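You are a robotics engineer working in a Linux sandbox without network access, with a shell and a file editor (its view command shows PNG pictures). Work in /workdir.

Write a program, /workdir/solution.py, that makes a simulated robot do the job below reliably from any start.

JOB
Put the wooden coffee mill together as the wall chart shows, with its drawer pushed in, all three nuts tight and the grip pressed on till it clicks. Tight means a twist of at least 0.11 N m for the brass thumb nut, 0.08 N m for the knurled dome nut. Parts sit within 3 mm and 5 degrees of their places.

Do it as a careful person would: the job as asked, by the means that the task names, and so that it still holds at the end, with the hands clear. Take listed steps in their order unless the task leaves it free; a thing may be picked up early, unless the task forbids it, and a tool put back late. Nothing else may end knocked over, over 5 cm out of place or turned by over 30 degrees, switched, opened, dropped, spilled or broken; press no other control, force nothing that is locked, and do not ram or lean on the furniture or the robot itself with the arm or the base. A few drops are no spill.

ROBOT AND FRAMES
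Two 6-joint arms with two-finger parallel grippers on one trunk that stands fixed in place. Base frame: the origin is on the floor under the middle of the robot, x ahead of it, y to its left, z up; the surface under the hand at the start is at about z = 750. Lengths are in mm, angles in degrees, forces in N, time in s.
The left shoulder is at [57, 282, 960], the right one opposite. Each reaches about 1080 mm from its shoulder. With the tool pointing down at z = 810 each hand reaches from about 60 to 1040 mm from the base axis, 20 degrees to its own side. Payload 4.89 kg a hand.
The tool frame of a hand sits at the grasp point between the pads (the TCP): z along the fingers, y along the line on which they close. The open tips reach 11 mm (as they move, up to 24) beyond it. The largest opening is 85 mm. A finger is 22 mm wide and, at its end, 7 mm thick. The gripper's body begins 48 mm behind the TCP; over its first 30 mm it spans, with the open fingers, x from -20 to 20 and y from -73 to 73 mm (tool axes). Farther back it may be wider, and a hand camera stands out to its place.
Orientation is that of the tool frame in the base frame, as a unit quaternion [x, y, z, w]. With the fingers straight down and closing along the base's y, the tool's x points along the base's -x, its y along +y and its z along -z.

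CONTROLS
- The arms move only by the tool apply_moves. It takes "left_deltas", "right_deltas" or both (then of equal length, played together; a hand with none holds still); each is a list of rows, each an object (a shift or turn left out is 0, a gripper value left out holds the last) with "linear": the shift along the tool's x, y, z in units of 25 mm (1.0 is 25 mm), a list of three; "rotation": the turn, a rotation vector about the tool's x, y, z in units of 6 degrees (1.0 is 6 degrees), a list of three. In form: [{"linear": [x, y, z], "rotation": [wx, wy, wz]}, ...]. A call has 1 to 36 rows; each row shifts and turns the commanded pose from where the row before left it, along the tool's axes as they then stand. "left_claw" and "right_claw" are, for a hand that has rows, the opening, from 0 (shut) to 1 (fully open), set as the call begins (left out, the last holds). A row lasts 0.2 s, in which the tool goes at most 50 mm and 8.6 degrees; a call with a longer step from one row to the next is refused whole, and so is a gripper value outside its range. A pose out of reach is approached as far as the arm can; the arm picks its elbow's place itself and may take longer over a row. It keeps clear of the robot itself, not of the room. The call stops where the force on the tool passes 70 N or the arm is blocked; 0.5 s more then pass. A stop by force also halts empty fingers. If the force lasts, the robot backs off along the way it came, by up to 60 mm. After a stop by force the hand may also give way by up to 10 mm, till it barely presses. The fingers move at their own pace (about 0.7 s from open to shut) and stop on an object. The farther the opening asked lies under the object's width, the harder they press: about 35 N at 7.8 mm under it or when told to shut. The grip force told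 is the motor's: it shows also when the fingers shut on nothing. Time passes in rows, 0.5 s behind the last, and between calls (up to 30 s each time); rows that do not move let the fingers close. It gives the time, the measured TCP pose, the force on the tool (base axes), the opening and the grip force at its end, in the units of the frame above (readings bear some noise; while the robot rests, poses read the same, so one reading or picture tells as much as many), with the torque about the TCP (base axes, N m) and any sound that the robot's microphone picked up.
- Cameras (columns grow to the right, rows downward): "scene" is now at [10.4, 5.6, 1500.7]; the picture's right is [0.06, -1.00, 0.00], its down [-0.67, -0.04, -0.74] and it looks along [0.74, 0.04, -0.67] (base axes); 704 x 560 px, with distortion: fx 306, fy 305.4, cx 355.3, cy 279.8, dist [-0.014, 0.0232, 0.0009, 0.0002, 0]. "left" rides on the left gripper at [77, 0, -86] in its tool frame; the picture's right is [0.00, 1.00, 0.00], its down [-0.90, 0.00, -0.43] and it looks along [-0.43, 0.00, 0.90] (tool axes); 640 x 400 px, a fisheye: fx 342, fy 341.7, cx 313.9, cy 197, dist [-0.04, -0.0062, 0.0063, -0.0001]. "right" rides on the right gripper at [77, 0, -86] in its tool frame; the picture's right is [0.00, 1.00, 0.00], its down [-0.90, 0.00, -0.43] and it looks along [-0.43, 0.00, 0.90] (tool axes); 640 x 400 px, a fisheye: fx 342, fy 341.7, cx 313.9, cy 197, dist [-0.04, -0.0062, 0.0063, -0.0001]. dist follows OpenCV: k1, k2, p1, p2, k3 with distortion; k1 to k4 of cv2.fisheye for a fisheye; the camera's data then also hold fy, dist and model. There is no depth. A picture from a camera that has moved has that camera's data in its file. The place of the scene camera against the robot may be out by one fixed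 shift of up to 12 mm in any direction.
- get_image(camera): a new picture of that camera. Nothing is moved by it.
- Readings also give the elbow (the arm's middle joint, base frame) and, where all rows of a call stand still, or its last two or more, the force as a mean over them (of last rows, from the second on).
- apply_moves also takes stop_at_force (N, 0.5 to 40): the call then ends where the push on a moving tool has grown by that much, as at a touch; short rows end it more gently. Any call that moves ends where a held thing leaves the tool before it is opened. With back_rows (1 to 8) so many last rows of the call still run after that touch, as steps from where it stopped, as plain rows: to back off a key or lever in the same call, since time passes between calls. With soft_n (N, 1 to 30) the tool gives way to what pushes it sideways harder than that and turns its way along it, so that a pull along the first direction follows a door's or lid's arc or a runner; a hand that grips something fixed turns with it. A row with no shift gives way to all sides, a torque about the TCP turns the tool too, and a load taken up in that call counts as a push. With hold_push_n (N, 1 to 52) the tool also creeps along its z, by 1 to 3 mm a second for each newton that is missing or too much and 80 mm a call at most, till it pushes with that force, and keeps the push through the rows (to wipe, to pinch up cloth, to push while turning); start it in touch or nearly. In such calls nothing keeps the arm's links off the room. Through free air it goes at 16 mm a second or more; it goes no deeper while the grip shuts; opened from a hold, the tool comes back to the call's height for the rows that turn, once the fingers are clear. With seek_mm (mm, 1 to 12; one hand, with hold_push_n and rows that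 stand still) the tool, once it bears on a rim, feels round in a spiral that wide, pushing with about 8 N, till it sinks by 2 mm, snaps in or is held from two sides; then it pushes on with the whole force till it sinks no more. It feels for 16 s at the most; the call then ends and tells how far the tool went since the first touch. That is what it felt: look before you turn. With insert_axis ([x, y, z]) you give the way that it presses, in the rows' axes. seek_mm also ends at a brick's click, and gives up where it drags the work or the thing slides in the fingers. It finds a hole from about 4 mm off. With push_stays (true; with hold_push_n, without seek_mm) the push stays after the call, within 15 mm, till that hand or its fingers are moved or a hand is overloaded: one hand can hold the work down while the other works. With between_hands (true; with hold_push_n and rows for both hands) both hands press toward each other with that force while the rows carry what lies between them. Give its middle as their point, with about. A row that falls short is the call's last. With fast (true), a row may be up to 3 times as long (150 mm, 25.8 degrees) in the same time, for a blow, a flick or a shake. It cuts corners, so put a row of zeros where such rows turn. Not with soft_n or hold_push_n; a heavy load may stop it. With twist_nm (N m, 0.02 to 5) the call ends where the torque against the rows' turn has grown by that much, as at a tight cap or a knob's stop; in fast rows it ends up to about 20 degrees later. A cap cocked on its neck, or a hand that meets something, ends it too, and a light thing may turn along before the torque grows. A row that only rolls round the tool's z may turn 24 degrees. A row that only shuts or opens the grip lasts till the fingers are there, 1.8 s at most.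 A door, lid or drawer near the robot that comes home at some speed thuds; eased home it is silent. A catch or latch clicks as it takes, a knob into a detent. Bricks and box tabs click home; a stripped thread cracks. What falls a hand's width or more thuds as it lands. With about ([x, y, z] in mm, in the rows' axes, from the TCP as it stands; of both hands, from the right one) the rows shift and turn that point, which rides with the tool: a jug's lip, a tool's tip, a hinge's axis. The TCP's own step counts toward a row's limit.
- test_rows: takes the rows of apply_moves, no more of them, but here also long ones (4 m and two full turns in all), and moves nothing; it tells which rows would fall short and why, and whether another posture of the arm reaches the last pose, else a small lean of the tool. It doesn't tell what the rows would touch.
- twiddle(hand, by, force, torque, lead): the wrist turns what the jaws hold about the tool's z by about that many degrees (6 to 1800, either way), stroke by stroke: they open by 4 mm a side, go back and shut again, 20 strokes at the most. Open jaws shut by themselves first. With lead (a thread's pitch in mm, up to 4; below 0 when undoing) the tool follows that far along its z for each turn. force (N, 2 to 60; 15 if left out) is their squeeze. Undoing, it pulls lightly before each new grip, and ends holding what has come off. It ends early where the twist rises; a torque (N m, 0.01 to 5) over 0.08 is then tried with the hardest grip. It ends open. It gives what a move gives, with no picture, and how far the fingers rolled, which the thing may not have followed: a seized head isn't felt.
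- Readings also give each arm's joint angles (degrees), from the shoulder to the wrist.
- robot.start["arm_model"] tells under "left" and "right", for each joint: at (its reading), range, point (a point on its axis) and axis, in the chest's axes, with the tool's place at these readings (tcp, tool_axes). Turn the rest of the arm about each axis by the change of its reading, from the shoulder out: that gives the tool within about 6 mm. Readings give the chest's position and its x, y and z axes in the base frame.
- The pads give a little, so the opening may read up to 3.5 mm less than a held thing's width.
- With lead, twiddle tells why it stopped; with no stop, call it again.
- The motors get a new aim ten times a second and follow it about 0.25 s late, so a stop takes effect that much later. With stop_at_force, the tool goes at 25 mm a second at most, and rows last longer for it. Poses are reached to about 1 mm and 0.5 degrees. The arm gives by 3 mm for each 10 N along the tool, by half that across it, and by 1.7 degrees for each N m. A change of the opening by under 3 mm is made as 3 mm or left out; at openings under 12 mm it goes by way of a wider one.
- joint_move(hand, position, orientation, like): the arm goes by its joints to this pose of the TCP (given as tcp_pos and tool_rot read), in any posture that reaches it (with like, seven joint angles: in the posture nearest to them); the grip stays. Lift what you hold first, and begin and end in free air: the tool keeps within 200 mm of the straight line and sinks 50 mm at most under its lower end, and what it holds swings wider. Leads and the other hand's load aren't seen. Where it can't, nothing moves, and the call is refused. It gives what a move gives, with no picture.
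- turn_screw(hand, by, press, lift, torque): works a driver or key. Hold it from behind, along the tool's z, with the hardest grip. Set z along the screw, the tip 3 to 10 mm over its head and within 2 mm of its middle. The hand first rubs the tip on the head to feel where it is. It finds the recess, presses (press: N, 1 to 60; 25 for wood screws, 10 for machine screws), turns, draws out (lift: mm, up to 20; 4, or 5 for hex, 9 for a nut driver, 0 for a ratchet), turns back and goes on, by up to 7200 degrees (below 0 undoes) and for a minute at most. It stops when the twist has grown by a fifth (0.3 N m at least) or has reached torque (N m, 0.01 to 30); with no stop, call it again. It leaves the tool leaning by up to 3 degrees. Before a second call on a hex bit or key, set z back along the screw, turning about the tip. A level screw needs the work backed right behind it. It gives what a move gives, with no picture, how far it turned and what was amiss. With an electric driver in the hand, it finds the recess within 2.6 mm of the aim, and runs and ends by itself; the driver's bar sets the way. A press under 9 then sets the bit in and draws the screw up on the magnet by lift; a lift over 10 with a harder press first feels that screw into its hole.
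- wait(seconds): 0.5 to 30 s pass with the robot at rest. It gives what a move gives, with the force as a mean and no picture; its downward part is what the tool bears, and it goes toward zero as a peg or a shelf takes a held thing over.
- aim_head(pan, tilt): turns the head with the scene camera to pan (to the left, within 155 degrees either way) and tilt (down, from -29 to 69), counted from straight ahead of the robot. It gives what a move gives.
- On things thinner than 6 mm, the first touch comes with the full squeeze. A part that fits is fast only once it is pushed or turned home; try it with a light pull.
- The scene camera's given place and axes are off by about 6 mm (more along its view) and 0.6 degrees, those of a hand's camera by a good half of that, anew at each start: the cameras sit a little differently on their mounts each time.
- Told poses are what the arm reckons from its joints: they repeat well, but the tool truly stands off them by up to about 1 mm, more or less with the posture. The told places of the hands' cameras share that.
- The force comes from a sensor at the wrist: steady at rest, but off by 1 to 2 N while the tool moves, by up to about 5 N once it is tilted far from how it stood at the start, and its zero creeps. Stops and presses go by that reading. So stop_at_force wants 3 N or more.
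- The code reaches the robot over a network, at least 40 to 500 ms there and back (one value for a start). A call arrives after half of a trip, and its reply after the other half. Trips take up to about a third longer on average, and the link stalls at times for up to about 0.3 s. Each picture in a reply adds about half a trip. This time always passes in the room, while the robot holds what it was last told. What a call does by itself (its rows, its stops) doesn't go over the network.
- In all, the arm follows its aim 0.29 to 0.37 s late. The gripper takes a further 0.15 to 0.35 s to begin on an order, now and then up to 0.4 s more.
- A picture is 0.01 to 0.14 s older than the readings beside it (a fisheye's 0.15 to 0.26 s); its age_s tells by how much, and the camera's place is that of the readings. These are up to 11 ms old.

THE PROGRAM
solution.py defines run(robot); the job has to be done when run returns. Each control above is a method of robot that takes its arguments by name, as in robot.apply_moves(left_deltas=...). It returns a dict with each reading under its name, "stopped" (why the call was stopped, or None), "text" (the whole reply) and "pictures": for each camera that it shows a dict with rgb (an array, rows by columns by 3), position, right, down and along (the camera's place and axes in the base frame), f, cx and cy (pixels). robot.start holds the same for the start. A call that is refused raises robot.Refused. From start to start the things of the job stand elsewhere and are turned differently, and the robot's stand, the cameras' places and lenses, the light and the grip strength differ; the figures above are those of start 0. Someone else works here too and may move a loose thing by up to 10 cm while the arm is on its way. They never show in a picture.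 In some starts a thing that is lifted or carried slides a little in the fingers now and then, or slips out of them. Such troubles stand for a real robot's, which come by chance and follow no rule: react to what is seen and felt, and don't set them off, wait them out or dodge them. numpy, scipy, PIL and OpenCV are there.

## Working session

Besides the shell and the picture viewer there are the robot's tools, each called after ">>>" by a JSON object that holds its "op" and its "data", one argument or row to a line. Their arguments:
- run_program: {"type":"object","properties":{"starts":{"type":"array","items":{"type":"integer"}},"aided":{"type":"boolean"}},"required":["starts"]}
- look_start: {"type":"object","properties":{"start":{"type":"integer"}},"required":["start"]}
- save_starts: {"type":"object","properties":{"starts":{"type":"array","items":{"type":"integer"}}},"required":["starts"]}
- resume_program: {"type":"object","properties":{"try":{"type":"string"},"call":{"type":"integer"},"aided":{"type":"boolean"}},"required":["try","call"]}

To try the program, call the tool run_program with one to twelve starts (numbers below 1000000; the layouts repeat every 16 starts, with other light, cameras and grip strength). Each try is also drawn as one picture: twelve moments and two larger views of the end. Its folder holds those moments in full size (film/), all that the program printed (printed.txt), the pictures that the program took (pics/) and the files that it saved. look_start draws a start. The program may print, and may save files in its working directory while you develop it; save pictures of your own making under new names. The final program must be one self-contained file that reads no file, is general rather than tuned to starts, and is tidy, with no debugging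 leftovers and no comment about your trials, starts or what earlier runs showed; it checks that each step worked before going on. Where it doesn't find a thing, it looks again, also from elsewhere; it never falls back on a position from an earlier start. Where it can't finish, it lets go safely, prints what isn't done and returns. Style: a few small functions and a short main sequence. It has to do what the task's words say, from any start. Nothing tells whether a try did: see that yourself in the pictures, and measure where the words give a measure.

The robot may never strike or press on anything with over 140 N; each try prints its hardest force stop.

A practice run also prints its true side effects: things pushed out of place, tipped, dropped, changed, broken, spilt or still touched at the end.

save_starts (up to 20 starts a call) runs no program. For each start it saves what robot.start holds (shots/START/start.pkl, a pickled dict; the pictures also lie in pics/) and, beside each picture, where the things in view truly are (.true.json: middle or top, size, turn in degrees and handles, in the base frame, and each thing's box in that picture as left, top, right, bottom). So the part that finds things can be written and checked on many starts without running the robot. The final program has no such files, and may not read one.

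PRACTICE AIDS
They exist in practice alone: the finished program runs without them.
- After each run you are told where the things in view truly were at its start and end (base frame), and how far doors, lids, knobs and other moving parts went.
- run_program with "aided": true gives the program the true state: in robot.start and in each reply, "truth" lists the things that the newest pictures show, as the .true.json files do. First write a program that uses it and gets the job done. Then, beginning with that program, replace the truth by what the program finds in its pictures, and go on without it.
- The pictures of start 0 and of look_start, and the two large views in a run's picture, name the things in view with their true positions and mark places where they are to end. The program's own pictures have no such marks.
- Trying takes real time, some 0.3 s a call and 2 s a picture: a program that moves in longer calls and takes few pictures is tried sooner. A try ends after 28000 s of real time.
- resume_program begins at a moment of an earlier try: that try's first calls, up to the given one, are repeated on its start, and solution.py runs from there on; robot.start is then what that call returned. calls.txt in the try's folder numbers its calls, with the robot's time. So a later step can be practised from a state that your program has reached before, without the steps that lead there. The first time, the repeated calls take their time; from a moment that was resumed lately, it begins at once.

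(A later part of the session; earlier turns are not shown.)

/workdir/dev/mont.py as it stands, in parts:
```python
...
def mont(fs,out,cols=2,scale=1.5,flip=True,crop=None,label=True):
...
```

```bash
cd /workdir; for f in e5 e6 e7 e8 e9 e10 e11 e12 e13; do echo "=== $f"; cat dev/$f.py; done; cat lay.py; cat dev/mont.py
```

```text
=== e5

def run(robot):
    robot = Spy(robot)
    L, R = Hand(robot, 'left'), Hand(robot, 'right')
    mill = shift(690, 20, 750)
    R.move(shift(590, -10, 980) @ tool(0))
    v = R.look(); mill, sc = fit(BODY, mill, [v], [5, 5, 0, 0, 0, 3]); print(P(mill), sc)
    g = mill @ shift(-39.5, 0, 73 + fingertip(41)) @ tool(90)
    R.move(shift(z=70) @ g, gap=56)
    v = R.look(); mill, sc = fit(BODY, mill, [v], [5, 5, 0, 0, 0, 3]); print(P(mill), sc)
    overlay(v, [(BODY, mill)], 'o1')
    g = mill @ shift(-39.5, 0, 73 + fingertip(41)) @ tool(90)
    R.move(shift(z=20) @ g); R.move(g, pace=4, stop_at_force=6); say('down', R)
    R.fingers(0); say('shut', R)
    for k in range(1, 3):
        R.move(shift(-50 * k, 10 * k) @ g, pace=10); say('pull', R)
    mill = R.pose @ inv(g) @ mill
    R.fingers(56); R.move(shift(z=70) @ R.aim)
    v = R.look(); print('expected', P(mill)); mill[:3, :3] = turn(z=heading(mill[:3, 0]))[:3, :3]; mill[2, 3] = 750
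    mill, sc = fit(BODY, mill, [v], [5, 5, 0, 0, 0, 3]); print(P(mill), sc); truth(robot, 'body', 'grip')
    R.move(shift(z=50) @ R.aim, shift(560, -260, 1000) @ tool(0))
    # drawer
    d = shift(683.5, 228, 754) @ turn(z=-2)
    hold = shift(15, -40, 16) @ tool(0, 25) @ shift(z=-fingertip(5))
    L.move(shift(z=70) @ d @ hold, gap=40)
    v = L.look(); d0 = d
    d, _ = best_shift(DRAWER, d, [v], grid(span(40, 2), span(40, 2), [0]), 2)
    d, sc = fit(DRAWER, d, [v], [5, 5, 0, 0, 0, 3]); print('drawer', P(d), sc); truth(robot, 'drawer')
    overlay(v, [(DRAWER, d)], 'o2')
    L.move(shift(z=30) @ d @ hold, gap=22); L.move(d @ hold, pace=4, stop_at_force=6); say('down', L)
    L.fingers(0); say('shut', L)
    held = inv(L.pose) @ d
    L.move(shift(z=15) @ L.aim, pace=8); L.move(shift(z=45) @ L.aim); say('lifted', L)
    v = L.look(); T, sc = fit(DRAWER, L.pose @ held, [v], [2, 2, 2, 2, 2, 2]); print('in hand', P(inv(L.pose @ held) @ T), sc); truth(robot, 'drawer')
    overlay(v, [(DRAWER, T)], 'o3')
    held = inv(L.pose) @ T
    front = mill @ shift(-55 - 92.5 - 15, 0, 12.5) @ inv(held)
    via = L.aim.copy(); via[0, 3] = front[0, 3]
    L.move(via, shift(z=40) @ front, front); say('front', L)
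    v = L.look(); T, sc = fit(DRAWER, L.pose @ held, [v], [2, 2, 2, 2, 2, 2]); print('in hand', P(inv(L.pose @ held) @ T), sc)
    m2, sc = fit(BODY, mill, [v], [3, 3, 1, 0, 0, 2], others=[(DRAWER, T)]); print('mill', P(m2), sc); truth(robot, 'drawer', 'body')
    overlay(v, [(DRAWER, T), (BODY, m2)], 'o4')
    save_state('s1', robot, (L, R), mill=mill, held=held)
    ok = L.move(mill @ shift(-55 - 32, 0, 12.5) @ inv(held), pace=4, stop_at_force=4); say('in', L)
    v = L.look(); truth(robot, 'drawer', 'body')
    L.fingers(20); L.move(shift(-25, 0, 50) @ L.aim, pace=15); say('released', L)
    v = L.look(); truth(robot, 'drawer', 'body'); overlay(v, [(BODY, mill)], 'o5')
    push = lambda x: mill @ shift(x, 0, 27) @ tool(0, 30) @ shift(z=-24)
    L.move(shift(z=30) @ push(-135), gap=0); L.move(push(-135))
    save_state('s2', robot, (L, R), mill=mill)
    L.move(push(-85), pace=3, stop_at_force=4); say('pushed', L); print(P(inv(mill) @ L.pose @ shift(z=24)))
    L.move(shift(-20, 0, 30) @ L.aim, gap=60)
    v = L.look(); truth(robot, 'drawer', 'body'); overlay(v, [(DRAWER, mill @ shift(-55, 0, 11)), (BODY, mill)], 'o6')
    save_state('s3', robot, (L, R), mill=mill)
=== e6

def run(robot):
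    robot, L, R, d = load_state('/workdir/runs/008_start11/s3.pkl', robot); mill = d['mill']
    L.move(shift(z=60) @ L.aim, shift(520, 280, 960) @ tool(0))
    held = xtake(R, SPINDLE, shift(727, -215, 754), 12, 58, tool(90), 'spindle', give=(4, 4, 0, 2, 2, 0))
    mill, held = xput(R, SPINDLE, held, mill, shift(z=52), 36, 'spindle', high=940)
    done = [(SPINDLE, shift(z=52))]
    xleave(R, 30, 70, [(s, mill @ T) for s, T in done] + [(BODY, mill)], 'spindle')
    save_state('s4', robot, (L, R), mill=mill)
    held = xtake(R, RING, shift(799, -211, 754), 54, 11, tool(0, 25), 'ring')
    mill, held = xput(R, RING, held, mill, shift(z=73), 100, 'ring', done, high=975, yaw=90)
    done = [(RING, shift(z=73))] + done
    xleave(R, 66, 100, [(s, mill @ T) for s, T in done] + [(BODY, mill)], 'ring')
    save_state('s5', robot, (L, R), mill=mill)
    held = xtake(R, HOPPER, shift(787, -113, 754), 79.5, 22, tool(0, 25), 'hopper', high=960)
    mill, held = xput(R, HOPPER, held, mill, shift(z=85), 88, 'hopper', done, high=975, yaw=90)
    done = [(HOPPER, shift(z=85))] + done
    xleave(R, 85, 80, [(s, mill @ T) for s, T in done] + [(BODY, mill)], 'hopper')
    save_state('s6', robot, (L, R), mill=mill)
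=== e7

def run(robot):
    robot, L, R, d = load_state('/workdir/runs/009_start11/s6.pkl', robot); mill = d['mill']
    R.move(shift(z=30) @ R.aim, shift(560, -260, 1000) @ tool(0))
    done = [(HOPPER, shift(z=86)), (RING, shift(z=74)), (SPINDLE, shift(z=54))]
    held = xtake(L, BRIDGE, shift(689, 134, 761) @ turn(z=-2), 22, -3, tool(-2), 'bridge', give=(4, 4, 1, 0, 0, 3), high=960)
    seat = shift(z=124) @ turn(z=-90)
    mill, held = xput(L, BRIDGE, held, mill, seat, 50, 'bridge', done, high=975)
    done = [(BRIDGE, seat)] + done
    xleave(L, 36, 55, [(s, mill @ T) for s, T in done] + [(BODY, mill)], 'bridge')
    save_state('s7', robot, (L, R), mill=mill)
    held = xtake(L, THUMB_NUT, shift(623, 258, 754), 20.6, 5, tool(90), 'thumb', high=960)
    mill, held = xput(L, THUMB_NUT, held, mill, shift(0, POST, 132), 10, 'thumb', done, high=975, yaw=-90, seek=False)
    save_state('s8', robot, (L, R), mill=mill, held=held)
    v = L.look(); truth(robot, 'thumb')
    for k in range(4):
        r = L.note(robot.twiddle(hand='left', by=1800, lead=1., torque=.15)); L.aim = L.pose; say('twiddled', L)
        print('   rel', P(inv(mill) @ L.pose @ held))
        v = L.look(); truth(robot, 'thumb', 'body'); overlay(v, [(BODY, mill)], 'tw%d' % k)
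        if 'twist' in r['text']: break
    save_state('s9', robot, (L, R), mill=mill, held=held)
=== e8

def xtwiddle(robot, h, name, torque, lead, mill, held, **k):
    for n in range(6):
        r = h.note(robot.twiddle(hand=h.side, by=1800, lead=lead, torque=torque, **k)); h.aim = h.pose; say('twiddled', h)
        print('   rel', P(inv(mill) @ h.pose @ held))
        v = h.look(); truth(robot, name, 'body', 'mill crank'); overlay(v, [(BODY, mill)], 'tw_%s%d' % (name, n))
        if 'twist' in r['text']: print(r['text'][-900:]); break

def run(robot):
    robot, L, R, d = load_state('/workdir/runs/010_start11/s9.pkl', robot); mill = d['mill']
    done = [(BRIDGE, shift(z=124) @ turn(z=-90)), (HOPPER, shift(z=86)), (RING, shift(z=74)), (SPINDLE, shift(z=54))]
    L.move(shift(z=50) @ L.aim)
    held = xtake(L, THUMB_NUT, shift(626, 206, 754), 20.6, 9, tool(90), 'thumb', high=975)
    mill, held = xput(L, THUMB_NUT, held, mill, shift(0, -POST, 132), 10, 'thumb', done, high=975, yaw=0, seek=False)
    L.fingers(29); L.move(shift(z=-3) @ L.aim); held = shift(z=-3) @ held
    xtwiddle(robot, L, 'thumb', .15, 1.2, mill, held, force=30)
    L.move(shift(z=60) @ L.aim, shift(520, 280, 1000) @ tool(0))
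    save_state('s10', robot, (L, R), mill=mill)
    held = xtake(R, SPACER, shift(631, -220, 754), 16, 4, tool(90), 'spacer', high=960)
    mill, held = xput(R, SPACER, held, mill, shift(z=133), 40, 'spacer', done, high=975, yaw=90)
    done = [(SPACER, shift(z=133))] + done
    xleave(R, 30, 55, [(s, mill @ T) for s, T in done] + [(BODY, mill)], 'spacer')
    save_state('s11', robot, (L, R), mill=mill)
    held = xtake(R, WHEEL, shift(655, -90, 754), 29.4, 2, tool(90), 'wheel', high=975)
    mill, held = xput(R, WHEEL, held, mill, shift(z=145), 28, 'wheel', done, high=975, yaw=90)
    done = [(WHEEL, shift(z=145))] + done
    xleave(R, 42, 45, [(s, mill @ T) for s, T in done] + [(BODY, mill)], 'wheel')
    save_state('s12', robot, (L, R), mill=mill)
    held = xtake(R, CRANK, shift(714, -86.5, 754) @ turn(z=-89), 11.5, 2, tool(91), 'mill crank', give=(4, 4, 0, 0, 0, 3), at=(24, 0), high=975)
    seat = shift(z=154) @ turn(z=-90)
    mill, held = xput(R, CRANK, held, mill, seat, 19, 'mill crank', done, high=975)
    done = [(CRANK, seat)] + done
    xleave(R, 28, 45, [(s, mill @ T) for s, T in done] + [(BODY, mill)], 'mill crank')
    save_state('s13', robot, (L, R), mill=mill)
=== e9

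def run(robot):
    robot, L, R, d = load_state('/workdir/runs/011_start11/s13.pkl', robot); mill = d['mill']
    done = [(CRANK, shift(z=155) @ turn(z=-90)), (WHEEL, shift(z=146)), (SPACER, shift(z=134)), (BRIDGE, shift(z=124) @ turn(z=-90)), (HOPPER, shift(z=86)), (SPINDLE, shift(z=54))]
    held = xtake(R, DOME_NUT, shift(652, -154, 754), 21.4, 4, tool(90), 'dome', high=985)
    L.move(shift(470, 120, 990) @ tool(-60, 30), shift(*carry(mill, [-70, 40, 190])) @ tool(-40, 40), gap=85)
    v = L.look(); overlay(v, [(s, mill @ T) for s, T in done], 'side0')
    L.move(shift(-60, 80, 10) @ L.aim)
    mill, held = xput(R, DOME_NUT, held, mill, shift(z=164), 12, 'dome', done, high=985, yaw=60, seek=False)
    v = L.look(); truth(robot, 'dome', 'mill crank', 'spindle'); overlay(v, [(s, mill @ T) for s, T in done], 'side1')
    save_state('s14', robot, (L, R), mill=mill, held=held)
    for n in range(8):
        r = R.note(robot.twiddle(hand='right', by=720, lead=1.25, torque=.12)); R.aim = R.pose; say('twiddled', R)
        print('   rel', P(inv(mill) @ R.pose @ held))
        v = L.look(); truth(robot, 'dome', 'mill crank', 'spindle'); overlay(v, [(s, mill @ T) for s, T in done], 'side%d' % (n + 2))
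        if 'twist' in r['text']: break
    save_state('s15', robot, (L, R), mill=mill, held=held)
=== e10

def run(robot):
    robot, L, R, d = load_state('/workdir/runs/011_start11/s13.pkl', robot); mill = d['mill']
    done = [(CRANK, shift(z=155) @ turn(z=-90)), (WHEEL, shift(z=146)), (SPACER, shift(z=134)), (BRIDGE, shift(z=124) @ turn(z=-90)), (HOPPER, shift(z=86)), (SPINDLE, shift(z=54))]
    held = xtake(R, DOME_NUT, shift(652, -154, 754), 21.4, 4, tool(90), 'dome', high=985)
    mill, held = xput(R, DOME_NUT, held, mill, shift(z=164), 12, 'dome', done, high=985, yaw=60, seek=False)
    stop = mill @ shift(-10, -68, 160) @ tool(0, 80) @ shift(z=-24)
    L.move(shift(-90, 60, 20) @ stop, shift(-40) @ stop, gap=0); L.move(stop, pace=6, stop_at_force=4); say('stop', L)
    v = L.look(); truth(robot, 'dome', 'mill crank', 'spindle'); overlay(v, [(s, mill @ T) for s, T in done], 'side1')
    for n in range(4):
        r = R.note(robot.twiddle(hand='right', by=1800, lead=1.25, torque=.12)); R.aim = R.pose; say('twiddled', R)
        print('   rel', P(inv(mill) @ R.pose @ held))
        v = R.look(); truth(robot, 'dome', 'mill crank', 'spindle', 'body'); overlay(v, [(s, mill @ T) for s, T in done], 'side%d' % (n + 2))
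        if 'twist' in r['text']: break
    L.move(shift(-50) @ L.aim, shift(500, 280, 980) @ tool(0))
    R.move(shift(z=40) @ R.aim); R.move(shift(*carry(mill, [0, -50, 235])) @ tool(90), gap=60)
    v = R.look(); crank, sc = fit(CRANK, mill @ shift(z=155) @ turn(z=-92), [v], [1, 1, 1, 2, 2, 5], pivot=[0, 0, 0], others=[(DOME_NUT, mill @ shift(z=164))])
    print('crank', P(inv(mill) @ crank), sc); overlay(v, [(CRANK, crank)], 'crank'); truth(robot, 'dome', 'mill crank', 'body')
    save_state('s15', robot, (L, R), mill=mill, crank=crank)
    g = shift(547, -85, 763.3) @ turn(z=-107) @ turn(y=90) @ shift(z=-16.5)
    grasp = lambda g: shift(*carry(g, [0, 0, 22])) @ tool(heading(g[:3, 2]), -30) @ shift(z=-17)
    R.move(shift(0, -60, 0) @ R.aim, shift(z=120) @ grasp(g), shift(z=40) @ grasp(g), gap=42)
    v = R.look(); g, sc = fit(GRIP, g, [v], [4, 4, .5, 4, 4, 6]); print('grip', P(g), g[:3, 2], sc); overlay(v, [(GRIP, g)], 'grip_a')
    R.move(shift(z=22) @ grasp(g)); R.move(grasp(g), pace=5, stop_at_force=6); say('down', R); R.fingers(0); say('shut', R)
    held = inv(R.pose) @ g
    R.move(shift(z=20) @ R.aim, pace=10); R.move(shift(0, -30, 200) @ R.aim)
    held = xheld(R, GRIP, held, 'grip_b', 'grip')
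    seat = crank @ shift(68, 0, 8.7)
    seat = seat @ turn(z=45 - heading((seat @ inv(held))[:3, 1]) + 90)
    goal = lambda dz: seat @ shift(z=dz) @ inv(held)
    R.move(goal(45), goal(25)); say('above', R)
    v = R.look(); held = xheld(R, GRIP, held, 'grip_c', 'grip', v); overlay(v, [(GRIP, R.pose @ held), (CRANK, crank), (BODY, mill)], 'grip_c')
    R.move(goal(16), pace=10); R.move(goal(-3), pace=3, stop_at_force=5); say('touch', R); print('   rel', P(inv(seat) @ R.pose @ held))
    v = R.look(); truth(robot, 'grip', 'mill crank')
    save_state('s16', robot, (L, R), mill=mill, crank=crank, held=held)
    for f in (15, 30, 40):
        R.move(goal(-20), pace=1.5, stop_at_force=f); say('press', R); print('   rel', P(inv(seat) @ R.pose @ held)); print(extra(R.reply['text']))
        clicked = 'click' in R.reply['text']
        v = R.look(); truth(robot, 'grip', 'mill crank', 'body')
        if clicked: break
    R.fingers(42); R.move(shift(z=40) @ R.aim)
    v = R.look(); truth(robot, 'grip', 'mill crank', 'body', 'dome'); overlay(v, [(GRIP, seat), (CRANK, crank), (BODY, mill)], 'grip_d')
    R.move(shift(500, -280, 1000) @ tool(0))
=== e11

def run(robot):
    robot, L, R, d = resume(robot, '/workdir/runs/011_start11/s13.pkl', 206)
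    centre = R.pose[:3, 3].copy(); centre[2] = 943.5
    def regrip():
        R.fingers(31); R.move(shift(*centre) @ tool(90), pace=30); R.fingers(0); print('   gripped', R.force, R.reply['right_ft_torque'])
    yaws(robot, R)
    for tw in (.02, .04):
        regrip(); roll(R, 90, 6, twist_nm=tw); yaws(robot, R)
    for f in (15, 30, 45):
        regrip(); R.move(R.aim, R.aim, R.aim, R.aim, hold_push_n=f, push_stays=True); print('   pushed', R.force, R.reply['right_ft_torque'], R.pose[2, 3])
        roll(R, 120, 6, hold_push_n=f, twist_nm=.2); yaws(robot, R)
=== e12

def run(robot):
    robot, L, R, d = resume(robot, '/workdir/runs/011_start11/s13.pkl', 206)
    L.move(shift(-50) @ L.aim, shift(500, 280, 980) @ tool(0))
    c = R.pose[:3, 3].copy()
    at = lambda z, yaw=90: shift(c[0], c[1], z + 24.2) @ tool(yaw)
    R.move(at(940, heading(-R.aim[:3, 0])), at(940))
    for gap in (0, 12, 15, 18):
        R.move(at(939), gap=gap); R.move(at(939)); R.move(at(915), pace=1.5, stop_at_force=4); print('gap', gap, R.gap, 'tip z %.1f' % (R.pose[2, 3] - 24.2), R.force)
        R.move(at(939))
    yaws(robot, R)
    for gap, f in ((15, 20), (15, 30), (15, 40)):
        R.move(at(938), gap=gap); R.move(at(938)); R.move(at(915), pace=2, stop_at_force=4)
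        R.move(R.aim, R.aim, R.aim, R.aim, hold_push_n=f, push_stays=True); print('   pushed', R.force, R.reply['right_ft_torque'], R.pose[2, 3], R.gap, R.reply['right_gripper_force'])
        roll(R, 40, 4, hold_push_n=f, push_stays=True); roll(R, 40, 4, hold_push_n=f); yaws(robot, R)
        R.move(shift(z=15) @ R.aim)
=== e13

def run(robot):
    robot, L, R, d = resume(robot, '/workdir/runs/011_start11/s13.pkl', 206); mill = d['mill']
    pinch = mill @ shift(8, 22.3, 146) @ tool(0, 80) @ shift(z=-fingertip(74))
    L.move(shift(-50) @ L.aim, shift(-70) @ pinch, gap=0)
    centre = R.pose[:3, 3].copy(); centre[2] = 943.5
    R.move(shift(*centre) @ tool(heading(-R.aim[:3, 0])))
    roll(R, -(140 - heading(-R.aim[:3, 0])), 24)
    roll(R, 280, 24, still=4, right_claw=.22); yaws(robot, R)
    roll(R, -230, 24, still=3, right_claw=.36)
    L.move(shift(-30) @ pinch, gap=85); L.move(pinch, pace=5, stop_at_force=5); say('pinch', L)
    L.fingers(0); say('pinched', L); print(L.reply['left_gripper_force'])
    v = L.look(); overlay(v, [(BODY, mill)], 'pinch')
    R.move(shift(*centre) @ tool(90))
    for tw in (.06, .12, .16):
        R.fingers(0); roll(R, 60, 3, twist_nm=tw); yaws(robot, R); say('', L); R.fingers(30)
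    L.fingers(85); L.move(shift(-60) @ L.aim); yaws(robot, R)
import json,pickle
for s in range(16):
    d=pickle.load(open(f'shots/{s}/start.pkl','rb'))
    T={}
    for c in ['scene','left','right']:
        for t in json.load(open(f'shots/{s}/pics/000_{c}.true.json'))['things']:
            T[(t['name'],tuple(t['centre']))]=t
    b=[t for t in T.values() if t['name']=='coffee mill body'][0]
    print('START',s,'body',b['centre'],b['yaw'],b['size'],d['left_tcp_pos'],d['right_tcp_pos'],d['head pan, tilt'],d['pictures']['scene']['f'],d['pictures']['left']['f'])
    for t in T.values():
        if t is b: continue
        print('   %-20s'%t['name'],[t['centre'][0]-b['centre'][0],t['centre'][1]-b['centre'][1]],t['foot_top_z'],t['size'],t['yaw'],t['tilt'])
import cv2,sys,numpy as np
def mont(fs,out,cols=2,scale=1.5,flip=True,crop=None,label=True):
    ims=[]
    for f in fs:
        im=cv2.imread(f) if isinstance(f,str) else f
        if flip: im=im[::-1,::-1].copy()
        if crop: im=im[crop[1]:crop[3],crop[0]:crop[2]]
        im=cv2.resize(im,None,fx=scale,fy=scale,interpolation=cv2.INTER_CUBIC)
        if label and isinstance(f,str): cv2.putText(im,f.split('/')[-1][:-4],(5,18),0,0.6,(0,255,255),2)
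        ims.append(im)
    h=max(i.shape[0] for i in ims); w=max(i.shape[1] for i in ims)
    ims=[cv2.copyMakeBorder(i,0,h-i.shape[0],0,w-i.shape[1],0) for i in ims]
    while len(ims)%cols: ims.append(np.zeros_like(ims[0]))
    cv2.imwrite(out,np.vstack([np.hstack(ims[i:i+cols]) for i in range(0,len(ims),cols)]))
```

View /workdir/start0/pics/000_scene.png

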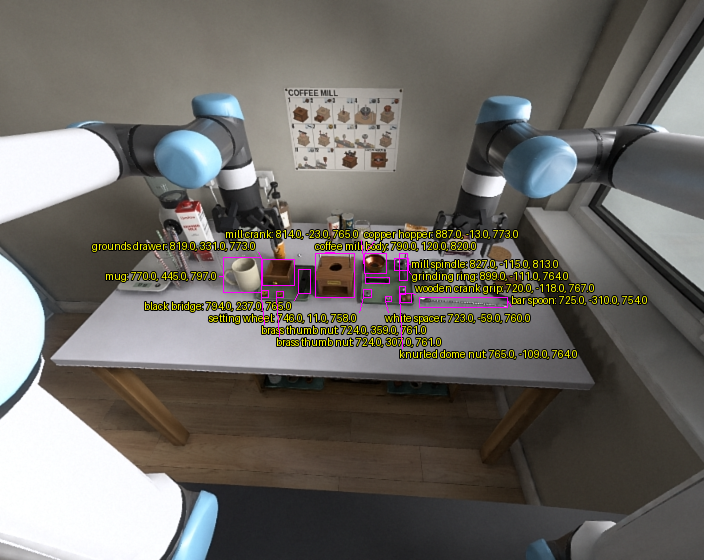

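```bash
cd /workdir; ls shots; ls shots/11 shots/11/pics; python3 lay.py | head -150
```

```text
0
1
10
11
12
13
14
15
2
3
4
5
6
7
8
9
shots/11:
pics
start.pkl

shots/11/pics:
000_left.json
000_left.png
000_left.true.json
000_right.json
000_right.png
000_right.true.json
000_scene.json
000_scene.png
000_scene.true.json
START 0 body [790.0, 120.0, 820.0] -90.0 [124.0, 124.0, 141.0] [570.7, 274.4, 1084.1] [563.5, -200.9, 1084.7] [3.3, 42.4] 306.0 342.0
   grounds drawer       [29.0, 211.0] [754.0, 793.0] [94.0, 121.0, 39.0] -90.0 0
   black bridge         [4.0, 117.0] [761.0, 769.0] [120.0, 22.0, 8.0] 0.0 0
   mill spindle         [37.0, -235.0] [754.0, 873.0] [32.0, 32.0, 119.0] -90.0 0
   grinding ring        [109.0, -231.0] [754.0, 775.0] [54.0, 54.0, 21.0] -90.0 0
   copper hopper        [97.0, -133.0] [754.0, 792.0] [80.0, 80.0, 38.0] -90.0 0
   white spacer         [-67.0, -179.0] [754.0, 766.0] [16.0, 16.0, 12.0] -153.0 0
   setting wheel        [-44.0, -109.0] [754.0, 763.0] [30.0, 30.0, 9.0] 59.0 0
   mill crank           [24.0, -143.0] [754.0, 777.0] [87.0, 20.0, 23.0] -90.0 0
   brass thumb nut      [-66.0, 239.0] [754.0, 768.0] [21.0, 21.0, 14.0] -90.0 0
   brass thumb nut      [-66.0, 187.0] [754.0, 768.0] [21.0, 21.0, 14.0] -90.0 0
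   knurled dome nut     [-25.0, -229.0] [754.0, 774.0] [22.0, 22.0, 20.0] -90.0 0
   wooden crank grip    [-70.0, -238.0] [754.0, 781.0] [27.0, 27.0, 33.0] -62.0 91
   bar spoon            [-65.0, -430.0] [750.0, 757.0] [290.0, 24.0, 7.0] 88.0 0
   mug                  [-20.0, 325.0] [750.0, 845.0] [116.0, 78.0, 95.0] 110.0 0
   blue ice cream ball  [23.0, -340.0] [767.0, 791.0] [24.0, 24.0, 24.0] -10.0 1
START 1 body [840.0, -30.0, 820.0] -90.0 [124.0, 124.0, 141.0] [546.7, 123.4, 1110.8] [539.9, -372.6, 1099.2] [0.7, 45.1] 361.8 342.0
   grounds drawer       [29.0, 211.0] [754.0, 793.0] [94.0, 121.0, 39.0] -90.0 0
   black bridge         [4.0, 117.0] [761.0, 769.0] [120.0, 22.0, 8.0] 0.0 0
   mill spindle         [37.0, -235.0] [754.0, 873.0] [32.0, 32.0, 119.0] -90.0 0
   grinding ring        [109.0, -231.0] [754.0, 775.0] [54.0, 54.0, 21.0] -90.0 0
   copper hopper        [97.0, -133.0] [754.0, 792.0] [80.0, 80.0, 38.0] -90.0 0
   white spacer         [-72.0, -236.0] [754.0, 766.0] [16.0, 16.0, 12.0] -77.0 0
   setting wheel        [-25.0, -115.0] [754.0, 763.0] [30.0, 30.0, 9.0] -90.0 0
   mill crank           [24.0, -143.0] [754.0, 777.0] [87.0, 20.0, 23.0] -90.0 0
   brass thumb nut      [-69.0, 167.0] [754.0, 768.0] [21.0, 21.0, 14.0] -21.0 0
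   brass thumb nut      [-98.0, 92.0] [750.0, 764.0] [21.0, 21.0, 14.0] -92.0 0
   knurled dome nut     [-17.0, -250.0] [754.0, 774.0] [22.0, 22.0, 20.0] -77.0 0
   wooden crank grip    [-123.0, -78.0] [750.0, 777.0] [27.0, 27.0, 33.0] -104.0 91
   bar spoon            [-65.0, -430.0] [750.0, 757.0] [290.0, 24.0, 7.0] 88.0 0
START 2 body [790.0, 70.0, 820.0] -90.0 [124.0, 124.0, 141.0] [623.1, 215.4, 1057.1] [627.6, -262.6, 1129.9] [7.1, 43.3] 286.9 342.0
   grounds drawer       [29.0, 211.0] [754.0, 793.0] [94.0, 121.0, 39.0] -90.0 0
   black bridge         [4.0, 117.0] [761.0, 769.0] [120.0, 22.0, 8.0] 0.0 0
   mill spindle         [37.0, -235.0] [754.0, 873.0] [32.0, 32.0, 119.0] -90.0 0
   grinding ring        [109.0, -231.0] [754.0, 775.0] [54.0, 54.0, 21.0] -90.0 0
   copper hopper        [97.0, -133.0] [754.0, 792.0] [80.0, 80.0, 38.0] -90.0 0
   white spacer         [-24.0, -240.0] [754.0, 766.0] [16.0, 16.0, 12.0] -60.0 0
   setting wheel        [-26.0, -153.0] [754.0, 763.0] [30.0, 30.0, 9.0] -96.0 0
   mill crank           [24.0, -143.0] [754.0, 777.0] [87.0, 20.0, 23.0] -90.0 0
   brass thumb nut      [-66.0, 239.0] [754.0, 768.0] [21.0, 21.0, 14.0] -90.0 0
   brass thumb nut      [-66.0, 187.0] [754.0, 768.0] [21.0, 21.0, 14.0] -90.0 0
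   knurled dome nut     [-72.0, -122.0] [754.0, 774.0] [22.0, 22.0, 20.0] -149.0 0
   wooden crank grip    [-65.0, -243.0] [745.0, 788.0] [27.0, 27.0, 33.0] 77.0 73
   mug                  [-20.0, 325.0] [750.0, 845.0] [116.0, 78.0, 95.0] 110.0 0
   left mill tray       [4.0, 177.0] [750.0, 762.0] [180.0, 180.0, 12.0] -90.0 0
   bar spoon            [-65.0, -430.0] [750.0, 757.0] [290.0, 24.0, 7.0] 88.0 0
START 3 body [790.0, 70.0, 820.0] -90.0 [124.0, 124.0, 141.0] [508.4, 236.3, 1097.6] [653.7, -256.1, 1034.9] [2.0, 43.2] 261.7 342.0
   grounds drawer       [29.0, 211.0] [754.0, 793.0] [94.0, 121.0, 39.0] -90.0 0
   black bridge         [4.0, 117.0] [761.0, 769.0] [120.0, 22.0, 8.0] 0.0 0
   mill spindle         [37.0, -235.0] [754.0, 873.0] [32.0, 32.0, 119.0] -90.0 0
   grinding ring        [109.0, -231.0] [754.0, 775.0] [54.0, 54.0, 21.0] -90.0 0
   copper hopper        [97.0, -133.0] [754.0, 792.0] [80.0, 80.0, 38.0] -90.0 0
   white spacer         [-19.0, -169.0] [754.0, 766.0] [16.0, 16.0, 12.0] -90.0 0
   setting wheel        [-25.0, -115.0] [754.0, 763.0] [30.0, 30.0, 9.0] -90.0 0
   mill crank           [24.0, -143.0] [754.0, 777.0] [87.0, 20.0, 23.0] -90.0 0
   brass thumb nut      [-66.0, 239.0] [754.0, 768.0] [21.0, 21.0, 14.0] -90.0 0
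   brass thumb nut      [-59.0, 163.0] [754.0, 768.0] [21.0, 21.0, 14.0] 140.0 0
   knurled dome nut     [-25.0, -229.0] [754.0, 774.0] [22.0, 22.0, 20.0] -90.0 0
   wooden crank grip    [-116.0, -32.0] [750.0, 777.0] [27.0, 27.0, 33.0] 68.0 91
   bar spoon            [-65.0, -430.0] [750.0, 757.0] [290.0, 24.0, 7.0] 88.0 0
   blue ice cream ball  [23.0, -340.0] [767.0, 791.0] [24.0, 24.0, 24.0] -10.0 1
   green ice cream ball [41.0, -309.0] [767.0, 791.0] [24.0, 24.0, 24.0] -50.0 1
START 4 body [790.0, -30.0, 820.0] -90.0 [124.0, 124.0, 141.0] [540.3, 148.9, 1114.7] [563.2, -346.2, 1067.3] [-0.6, 41.7] 263.8 342.0
   grounds drawer       [29.0, 211.0] [754.0, 793.0] [94.0, 121.0, 39.0] -90.0 0
   black bridge         [4.0, 117.0] [761.0, 769.0] [120.0, 22.0, 8.0] 0.0 0
   mill spindle         [37.0, -235.0] [754.0, 873.0] [32.0, 32.0, 119.0] -90.0 0
   grinding ring        [109.0, -231.0] [754.0, 775.0] [54.0, 54.0, 21.0] -90.0 0
   copper hopper        [97.0, -133.0] [754.0, 792.0] [80.0, 80.0, 38.0] -90.0 0
   white spacer         [-23.0, -199.0] [754.0, 766.0] [16.0, 16.0, 12.0] -138.0 0
   setting wheel        [-25.0, -115.0] [754.0, 763.0] [30.0, 30.0, 9.0] -90.0 0
   mill crank           [24.0, -143.0] [754.0, 777.0] [87.0, 20.0, 23.0] -90.0 0
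   brass thumb nut      [-66.0, 239.0] [754.0, 768.0] [21.0, 21.0, 14.0] -90.0 0
   brass thumb nut      [-66.0, 187.0] [754.0, 768.0] [21.0, 21.0, 14.0] -90.0 0
   knurled dome nut     [-20.0, -238.0] [754.0, 774.0] [22.0, 22.0, 20.0] -147.0 0
   wooden crank grip    [-64.0, -197.0] [754.0, 787.0] [27.0, 27.0, 33.0] -90.0 0
   bar spoon            [-65.0, -430.0] [750.0, 757.0] [290.0, 24.0, 7.0] 88.0 0
   blue ice cream ball  [23.0, -340.0] [767.0, 791.0] [24.0, 24.0, 24.0] -10.0 1
   green ice cream ball [41.0, -309.0] [767.0, 791.0] [24.0, 24.0, 24.0] -50.0 1
START 5 body [790.0, -30.0, 820.0] -90.0 [124.0, 124.0, 141.0] [538.4, 155.1, 1060.0] [651.9, -369.7, 1110.5] [-5.6, 37.7] 278.1 342.0
   grounds drawer       [29.0, 211.0] [754.0, 793.0] [94.0, 121.0, 39.0] -90.0 0
   black bridge         [4.0, 117.0] [761.0, 769.0] [120.0, 22.0, 8.0] 0.0 0
   mill spindle         [37.0, -235.0] [754.0, 873.0] [32.0, 32.0, 119.0] -90.0 0
   grinding ring        [109.0, -231.0] [754.0, 775.0] [54.0, 54.0, 21.0] -90.0 0
   copper hopper        [97.0, -133.0] [754.0, 792.0] [80.0, 80.0, 38.0] -90.0 0
   white spacer         [-5.0, -234.0] [754.0, 766.0] [16.0, 16.0, 12.0] 47.0 0
   setting wheel        [-25.0, -115.0] [754.0, 763.0] [30.0, 30.0, 9.0] -90.0 0
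   mill crank           [24.0, -143.0] [754.0, 777.0] [87.0, 20.0, 23.0] -90.0 0
   brass thumb nut      [-66.0, 239.0] [754.0, 768.0] [21.0, 21.0, 14.0] -90.0 0
   brass thumb nut      [-64.0, 177.0] [754.0, 768.0] [21.0, 21.0, 14.0] 83.0 0
   knurled dome nut     [-69.0, -141.0] [754.0, 774.0] [22.0, 22.0, 20.0] 131.0 0
   wooden crank grip    [-132.0, -203.0] [750.0, 777.0] [27.0, 27.0, 33.0] -179.0 91
   blue ice cream ball  [23.0, -340.0] [767.0, 791.0] [24.0, 24.0, 24.0] -10.0 1
   bar spoon            [-65.0, -430.0] [750.0, 757.0] [290.0, 24.0, 7.0] 88.0 0
   green ice cream ball [41.0, -309.0] [767.0, 791.0] [24.0, 24.0, 24.0] -50.0 1
START 6 body [790.0, -80.0, 820.0] -90.0 [124.0, 124.0, 141.0] [540.0, 151.3, 1072.5] [652.5, -429.5, 1042.1] [-4.7, 42.1] 364.2 342.0
   grounds drawer       [29.0, 211.0] [754.0, 793.0] [94.0, 121.0, 39.0] -90.0 0
   black bridge         [4.0, 117.0] [761.0, 769.0] [120.0, 22.0, 8.0] 0.0 0
   mill spindle         [39.0, -226.0] [754.0, 873.0] [32.0, 32.0, 119.0] -91.0 0
   grinding ring        [111.0, -223.0] [754.0, 775.0] [54.0, 54.0, 21.0] -91.0 0
   copper hopper        [100.0, -125.0] [754.0, 792.0] [80.0, 80.0, 38.0] -91.0 0
   white spacer         [-96.0, -110.0] [750.0, 762.0] [16.0, 16.0, 12.0] 92.0 0
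   setting wheel        [-19.0, -173.0] [754.0, 763.0] [30.0, 30.0, 9.0] -157.0 0
   mill crank           [27.0, -133.0] [754.0, 777.0] [87.0, 20.0, 23.0] -91.0 0
   brass thumb nut      [-66.0, 239.0] [754.0, 768.0] [21.0, 21.0, 14.0] -90.0 0
   brass thumb nut      [-66.0, 187.0] [754.0, 768.0] [21.0, 21.0, 14.0] -90.0 0
   knurled dome nut     [-23.0, -220.0] [754.0, 774.0] [22.0, 22.0, 20.0] -91.0 0
   wooden crank grip    [-63.0, -184.0] [754.0, 781.0] [27.0, 27.0, 33.0] 116.0 91
   bar spoon            [-65.0, -430.0] [750.0, 757.0] [290.0, 24.0, 7.0] 88.0 0
   blue ice cream ball  [23.0, -340.0] [767.0, 791.0] [24.0, 24.0, 24.0] -10.0 1
   green ice cream ball [41.0, -308.0] [767.0, 791.0] [24.0, 24.0, 24.0] -50.0 1
START 7 body [787.0, -30.0, 820.0] -91.0 [124.0, 124.0, 141.0] [538.5, 155.0, 1052.8] [616.7, -382.0, 1127.3] [-1.9, 44.4] 369.7 342.0
   grounds drawer       [32.0, 211.0] [754.0, 793.0] [94.0, 121.0, 39.0] -90.0 0
   black bridge         [7.0, 117.0] [761.0, 769.0] [120.0, 22.0, 8.0] 0.0 0
   mill spindle         [52.0, -234.0] [754.0, 873.0] [32.0, 32.0, 119.0] -90.0 0
   grinding ring        [124.0, -231.0] [754.0, 775.0] [54.0, 54.0, 21.0] -90.0 0
   copper hopper        [112.0, -133.0] [754.0, 792.0] [80.0, 80.0, 38.0] -90.0 0
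   white spacer         [5.0, -241.0] [754.0, 766.0] [16.0, 16.0, 12.0] 75.0 0
   setting wheel        [-52.0, -128.0] [754.0, 763.0] [30.0, 30.0, 9.0] 9.0 0
   mill crank           [39.0, -142.0] [754.0, 777.0] [87.0, 20.0, 23.0] -90.0 0
   brass thumb nut      [-63.0, 239.0] [754.0, 768.0] [21.0, 21.0, 14.0] -90.0 0
   brass thumb nut      [-65.0, 155.0] [754.0, 768.0] [21.0, 21.0, 14.0] -86.0 0
   knurled dome nut     [-32.0, -242.0] [754.0, 774.0] [22.0, 22.0, 20.0] -6.0 0
   wooden crank grip    [-49.0, -178.0] [754.0, 781.0] [27.0, 27.0, 33.0] -61.0 91
   mug                  [-17.0, 325.0] [750.0, 845.0] [116.0, 78.0, 95.0] 110.0 0
   bar spoon            [-62.0, -430.0] [750.0, 757.0] [290.0, 24.0, 7.0] 88.0 0
   left mill tray       [7.0, 177.0] [750.0, 762.0] [180.0, 180.0, 12.0] -90.0 0
START 8 body [854.0, 16.0, 820.0] -85.0 [124.0, 124.0, 141.0] [665.2, 183.9, 1030.1] [569.7, -235.6, 1066.6] [4.2, 41.4] 308.3 342.0
   grounds drawer       [15.0, 215.0] [754.0, 793.0] [94.0, 121.0, 39.0] -90.0 0
   black bridge         [-10.0, 121.0] [761.0, 769.0] [120.0, 22.0, 8.0] 0.0 0
   mill spindle         [23.0, -231.0] [754.0, 873.0] [32.0, 32.0, 119.0] -90.0 0
   grinding ring        [95.0, -227.0] [754.0, 775.0] [54.0, 54.0, 21.0] -90.0 0
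   copper hopper        [83.0, -129.0] [754.0, 792.0] [80.0, 80.0, 38.0] -90.0 0
   white spacer         [-33.0, -165.0] [754.0, 766.0] [16.0, 16.0, 12.0] -90.0 0
   setting wheel        [-39.0, -111.0] [754.0, 763.0] [30.0, 30.0, 9.0] -90.0 0
   mill crank           [10.0, -139.0] [754.0, 777.0] [87.0, 20.0, 23.0] -90.0 0
   brass thumb nut      [-80.0, 243.0] [754.0, 768.0] [21.0, 21.0, 14.0] -90.0 0
   brass thumb nut      [-112.0, 116.0] [750.0, 764.0] [21.0, 21.0, 14.0] 61.0 0
   knurled dome nut     [-39.0, -225.0] [754.0, 774.0] [22.0, 22.0, 20.0] -90.0 0
   wooden crank grip    [-77.0, -208.0] [754.0, 781.0] [27.0, 27.0, 33.0] 108.0 91
   mug                  [-34.0, 329.0] [750.0, 845.0] [116.0, 78.0, 95.0] 110.0 0
   left mill tray       [-10.0, 181.0] [750.0, 762.0] [180.0, 180.0, 12.0] -90.0 0
   opened yoghurt bottle [111.0, 234.0] [750.0, 847.0] [46.0, 46.0, 97.0] 80.0 0
START 9 body [740.0, 120.0, 820.0] -90.0 [124.0, 124.0, 141.0] [511.5, 228.7, 1081.7] [549.4, -107.3, 1056.4] [4.1, 35.2] 317.4 342.0
   grounds drawer       [19.0, 208.0] [754.0, 793.0] [94.0, 121.0, 39.0] -91.0 0
   black bridge         [-7.0, 115.0] [761.0, 769.0] [120.0, 22.0, 8.0] -1.0 0
   mill spindle         [37.0, -235.0] [754.0, 873.0] [32.0, 32.0, 119.0] -90.0 0
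   grinding ring        [109.0, -231.0] [754.0, 775.0] [54.0, 54.0, 21.0] -90.0 0
   copper hopper        [97.0, -133.0] [754.0, 792.0] [80.0, 80.0, 38.0] -90.0 0
   white spacer         [-19.0, -169.0] [754.0, 766.0] [16.0, 16.0, 12.0] -90.0 0
   setting wheel        [-25.0, -115.0] [754.0, 763.0] [30.0, 30.0, 9.0] -90.0 0
```

```bash
cd /workdir; cat dev/e2.py dev/m0.py; ls runs/005_start11 runs/005_start11/pics runs/011_start11 runs/011_start11/pics; cat runs/011_start11/calls.txt | head -30
```

```text
def aim(A, target, dist, pitch, yaw=0):
    """camera at dist from target; tool pitched forward by pitch"""
    Rc = Rz(yaw) * Ry(-pitch) * DOWN
    along = Rc.apply([-0.4318, 0, 0.902])
    cam = np.array(target) - along * dist
    A.go(cam - Rc.apply([77, 0, -86]), Rc)
    return A.look()
def run(robot):
    L, R = Arm(robot, 'left'), Arm(robot, 'right')
    for y, z in [(110, 1190), (-60, 1190), (-60, 1080), (110, 1080)]:
        aim(L, [1130, y, z], 165, 64.5)
    L.go([600, 250, 1050], DOWN)
    # parts
    aim(L, [710, 227, 775], 230, 0)
    aim(L, [690, 134, 765], 230, -10)
    aim(L, [690, 20, 860], 220, 0)
    aim(L, [690, 20, 860], 220, -25)
    aim(L, [630, 20, 800], 220, 30)
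    L.go([600, 350, 1050], DOWN)
    aim(R, [727, -215, 830], 220, 20)
    aim(R, [760, -160, 770], 260, -10)
    aim(R, [714, -123, 760], 170, 0)
    aim(R, [650, -150, 760], 170, 0)
    aim(R, [547, -85, 760], 150, 0)
    aim(R, [690, 20, 860], 200, 20, 60)
from fing1 import *
P = pickle.load(open('../runs/005_start11/survey.pkl', 'rb'))
S = pads([42.55,11,-26.5,1.15,7.5])
MT={}
for side, idx, mt in (('right', range(8), data[23][3]), ('left', range(25, 30), data[22][3])):
    V = [View(P[i], mt, white(P[0])) for i in idx]
    T,sup = best_shift(S, np.eye(4), V, grid(span(8,1),span(8,1),span(16,1.5))@mt[:3,:3].T, 2)
    T,sc = fit(S, T, V, [4,4,6,.3,.3,.3], mt, mt[:3,3], expected=np.eye(4))
    MT[side] = inv(T)@mt
def VW(i):
    v = View(P[i], toolpose(P[i]['tcp'],P[i]['R'])@MT[P[i]['side']], white(P[0])); v.rgb = P[i]['rgb']; return v
def overlay(v, items, size=480, pad=8, gamma=.65):
    uvs = [v.outline(s, T, [(a,b) for a,b in items if a is not s])[1] for s, T in items]
    uv = uvs[0]; c = (uv.min(0)+uv.max(0))/2; h = (uv.max(0)-uv.min(0)).max()/2+pad; k = size/2/h
    A = np.array([[k,0,size/2-k*c[0]],[0,k,size/2-k*c[1]]])
    im = cv2.warpAffine((255*(v.rgb[..., ::-1]/255)**gamma).astype(np.uint8), A, (size,size), flags=cv2.INTER_CUBIC)
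    for u,col in zip(uvs,[(255,0,255)]+[(255,255,0)]*20):
        for q in u@A[:,:2].T+A[:,2]: cv2.circle(im, tuple(q.round().astype(int)), 1, col, -1)
    return im
runs/005_start11:
calls.txt
film
film.png
pics
printed.txt
solution.py
survey.pkl

runs/005_start11/pics:
000_left.json
000_left.png
000_right.json
000_right.png
000_scene.json
000_scene.png
021_right.json
021_right.png
027_right.json
027_right.png
033_right.json
033_right.png
039_right.json
039_right.png
045_right.json
045_right.png
051_right.json
051_right.png
057_right.json
057_right.png
063_right.json
063_right.png
069_right.json
069_right.png
075_right.json
075_right.png
081_right.json
081_right.png
088_right.json
088_right.png
094_right.json
094_right.png
100_right.json
100_right.png
106_right.json
106_right.png
112_right.json
112_right.png
118_right.json
118_right.png
124_right.json
124_right.png
130_right.json
130_right.png
136_right.json
136_right.png
141_right.json
141_right.png
147_right.json
147_right.png
153_right.json
153_right.png
159_right.json
159_right.png
165_right.json
165_right.png
172_left.json
172_left.png
177_left.json
177_left.png
183_left.json
183_left.png
188_left.json
188_left.png
194_left.json
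194_left.png
198_left.json
198_left.png
204_left.json
204_left.png
209_left.json
209_left.png
215_left.json
215_left.png
220_left.json
220_left.png
226_left.json
226_left.png
231_left.json
231_left.png

runs/011_start11:
calls.txt
film
film.png
mill crank_a.png
mill crank_b.png
mill crank_c.png
mill crank_d.png
pics
printed.txt
s10.pkl
s11.pkl
s12.pkl
s13.pkl
solution.py
spacer_a.png
spacer_b.png
spacer_c.png
spacer_d.png
thumb_a.png
thumb_b.png
thumb_c.png
tw_thumb0.png
tw_thumb1.png
wheel_a.png
wheel_b.png
wheel_c.png
wheel_d.png

runs/011_start11/pics:
156_left.json
156_left.png
159_left.json
159_left.png
165_left.json
165_left.png
168_left.json
168_left.png
175_left.json
175_left.png
178_left.json
178_left.png
181_right.json
181_right.png
187_right.json
187_right.png
189_right.json
189_right.png
194_right.json
194_right.png
197_right.json
197_right.png
203_right.json
203_right.png
205_right.json
205_right.png
210_right.json
210_right.png
212_right.json
212_right.png
219_right.json
219_right.png
221_right.json
221_right.png
226_right.json
226_right.png
1 2.7 s apply_moves
2 3.1 s get_image
3 7.2 s apply_moves
4 7.5 s get_image
5 9.5 s apply_moves
6 11.8 s apply_moves
7 14.5 s apply_moves
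8 16.7 s apply_moves
9 19.0 s apply_moves
10 20.6 s apply_moves
11 22.1 s apply_moves
12 22.4 s get_image
13 26.9 s apply_moves
14 29.0 s apply_moves
15 29.3 s get_image
16 31.7 s apply_moves
17 34.1 s apply_moves
18 35.8 s apply_moves
19 37.2 s apply_moves
20 38.7 s apply_moves
21 39.0 s get_image
22 42.9 s apply_moves
23 43.3 s get_image
24 48.8 s apply_moves
25 49.2 s get_image
26 51.1 s apply_moves
27 52.9 s apply_moves
28 53.3 s get_image
29 55.1 s apply_moves
30 56.4 s apply_moves
```

```bash
cd /workdir; python3 -c "
import sys; sys.path.insert(0,'dev')
from mont import mont
mont(['shots/%d/pics/000_%s.png'%(s,c) for s in (0,1,3,8,11,12) for c in ('left','right')],'pics/m.png',cols=2,scale=1.0)
"
```

```text
(no output)
```

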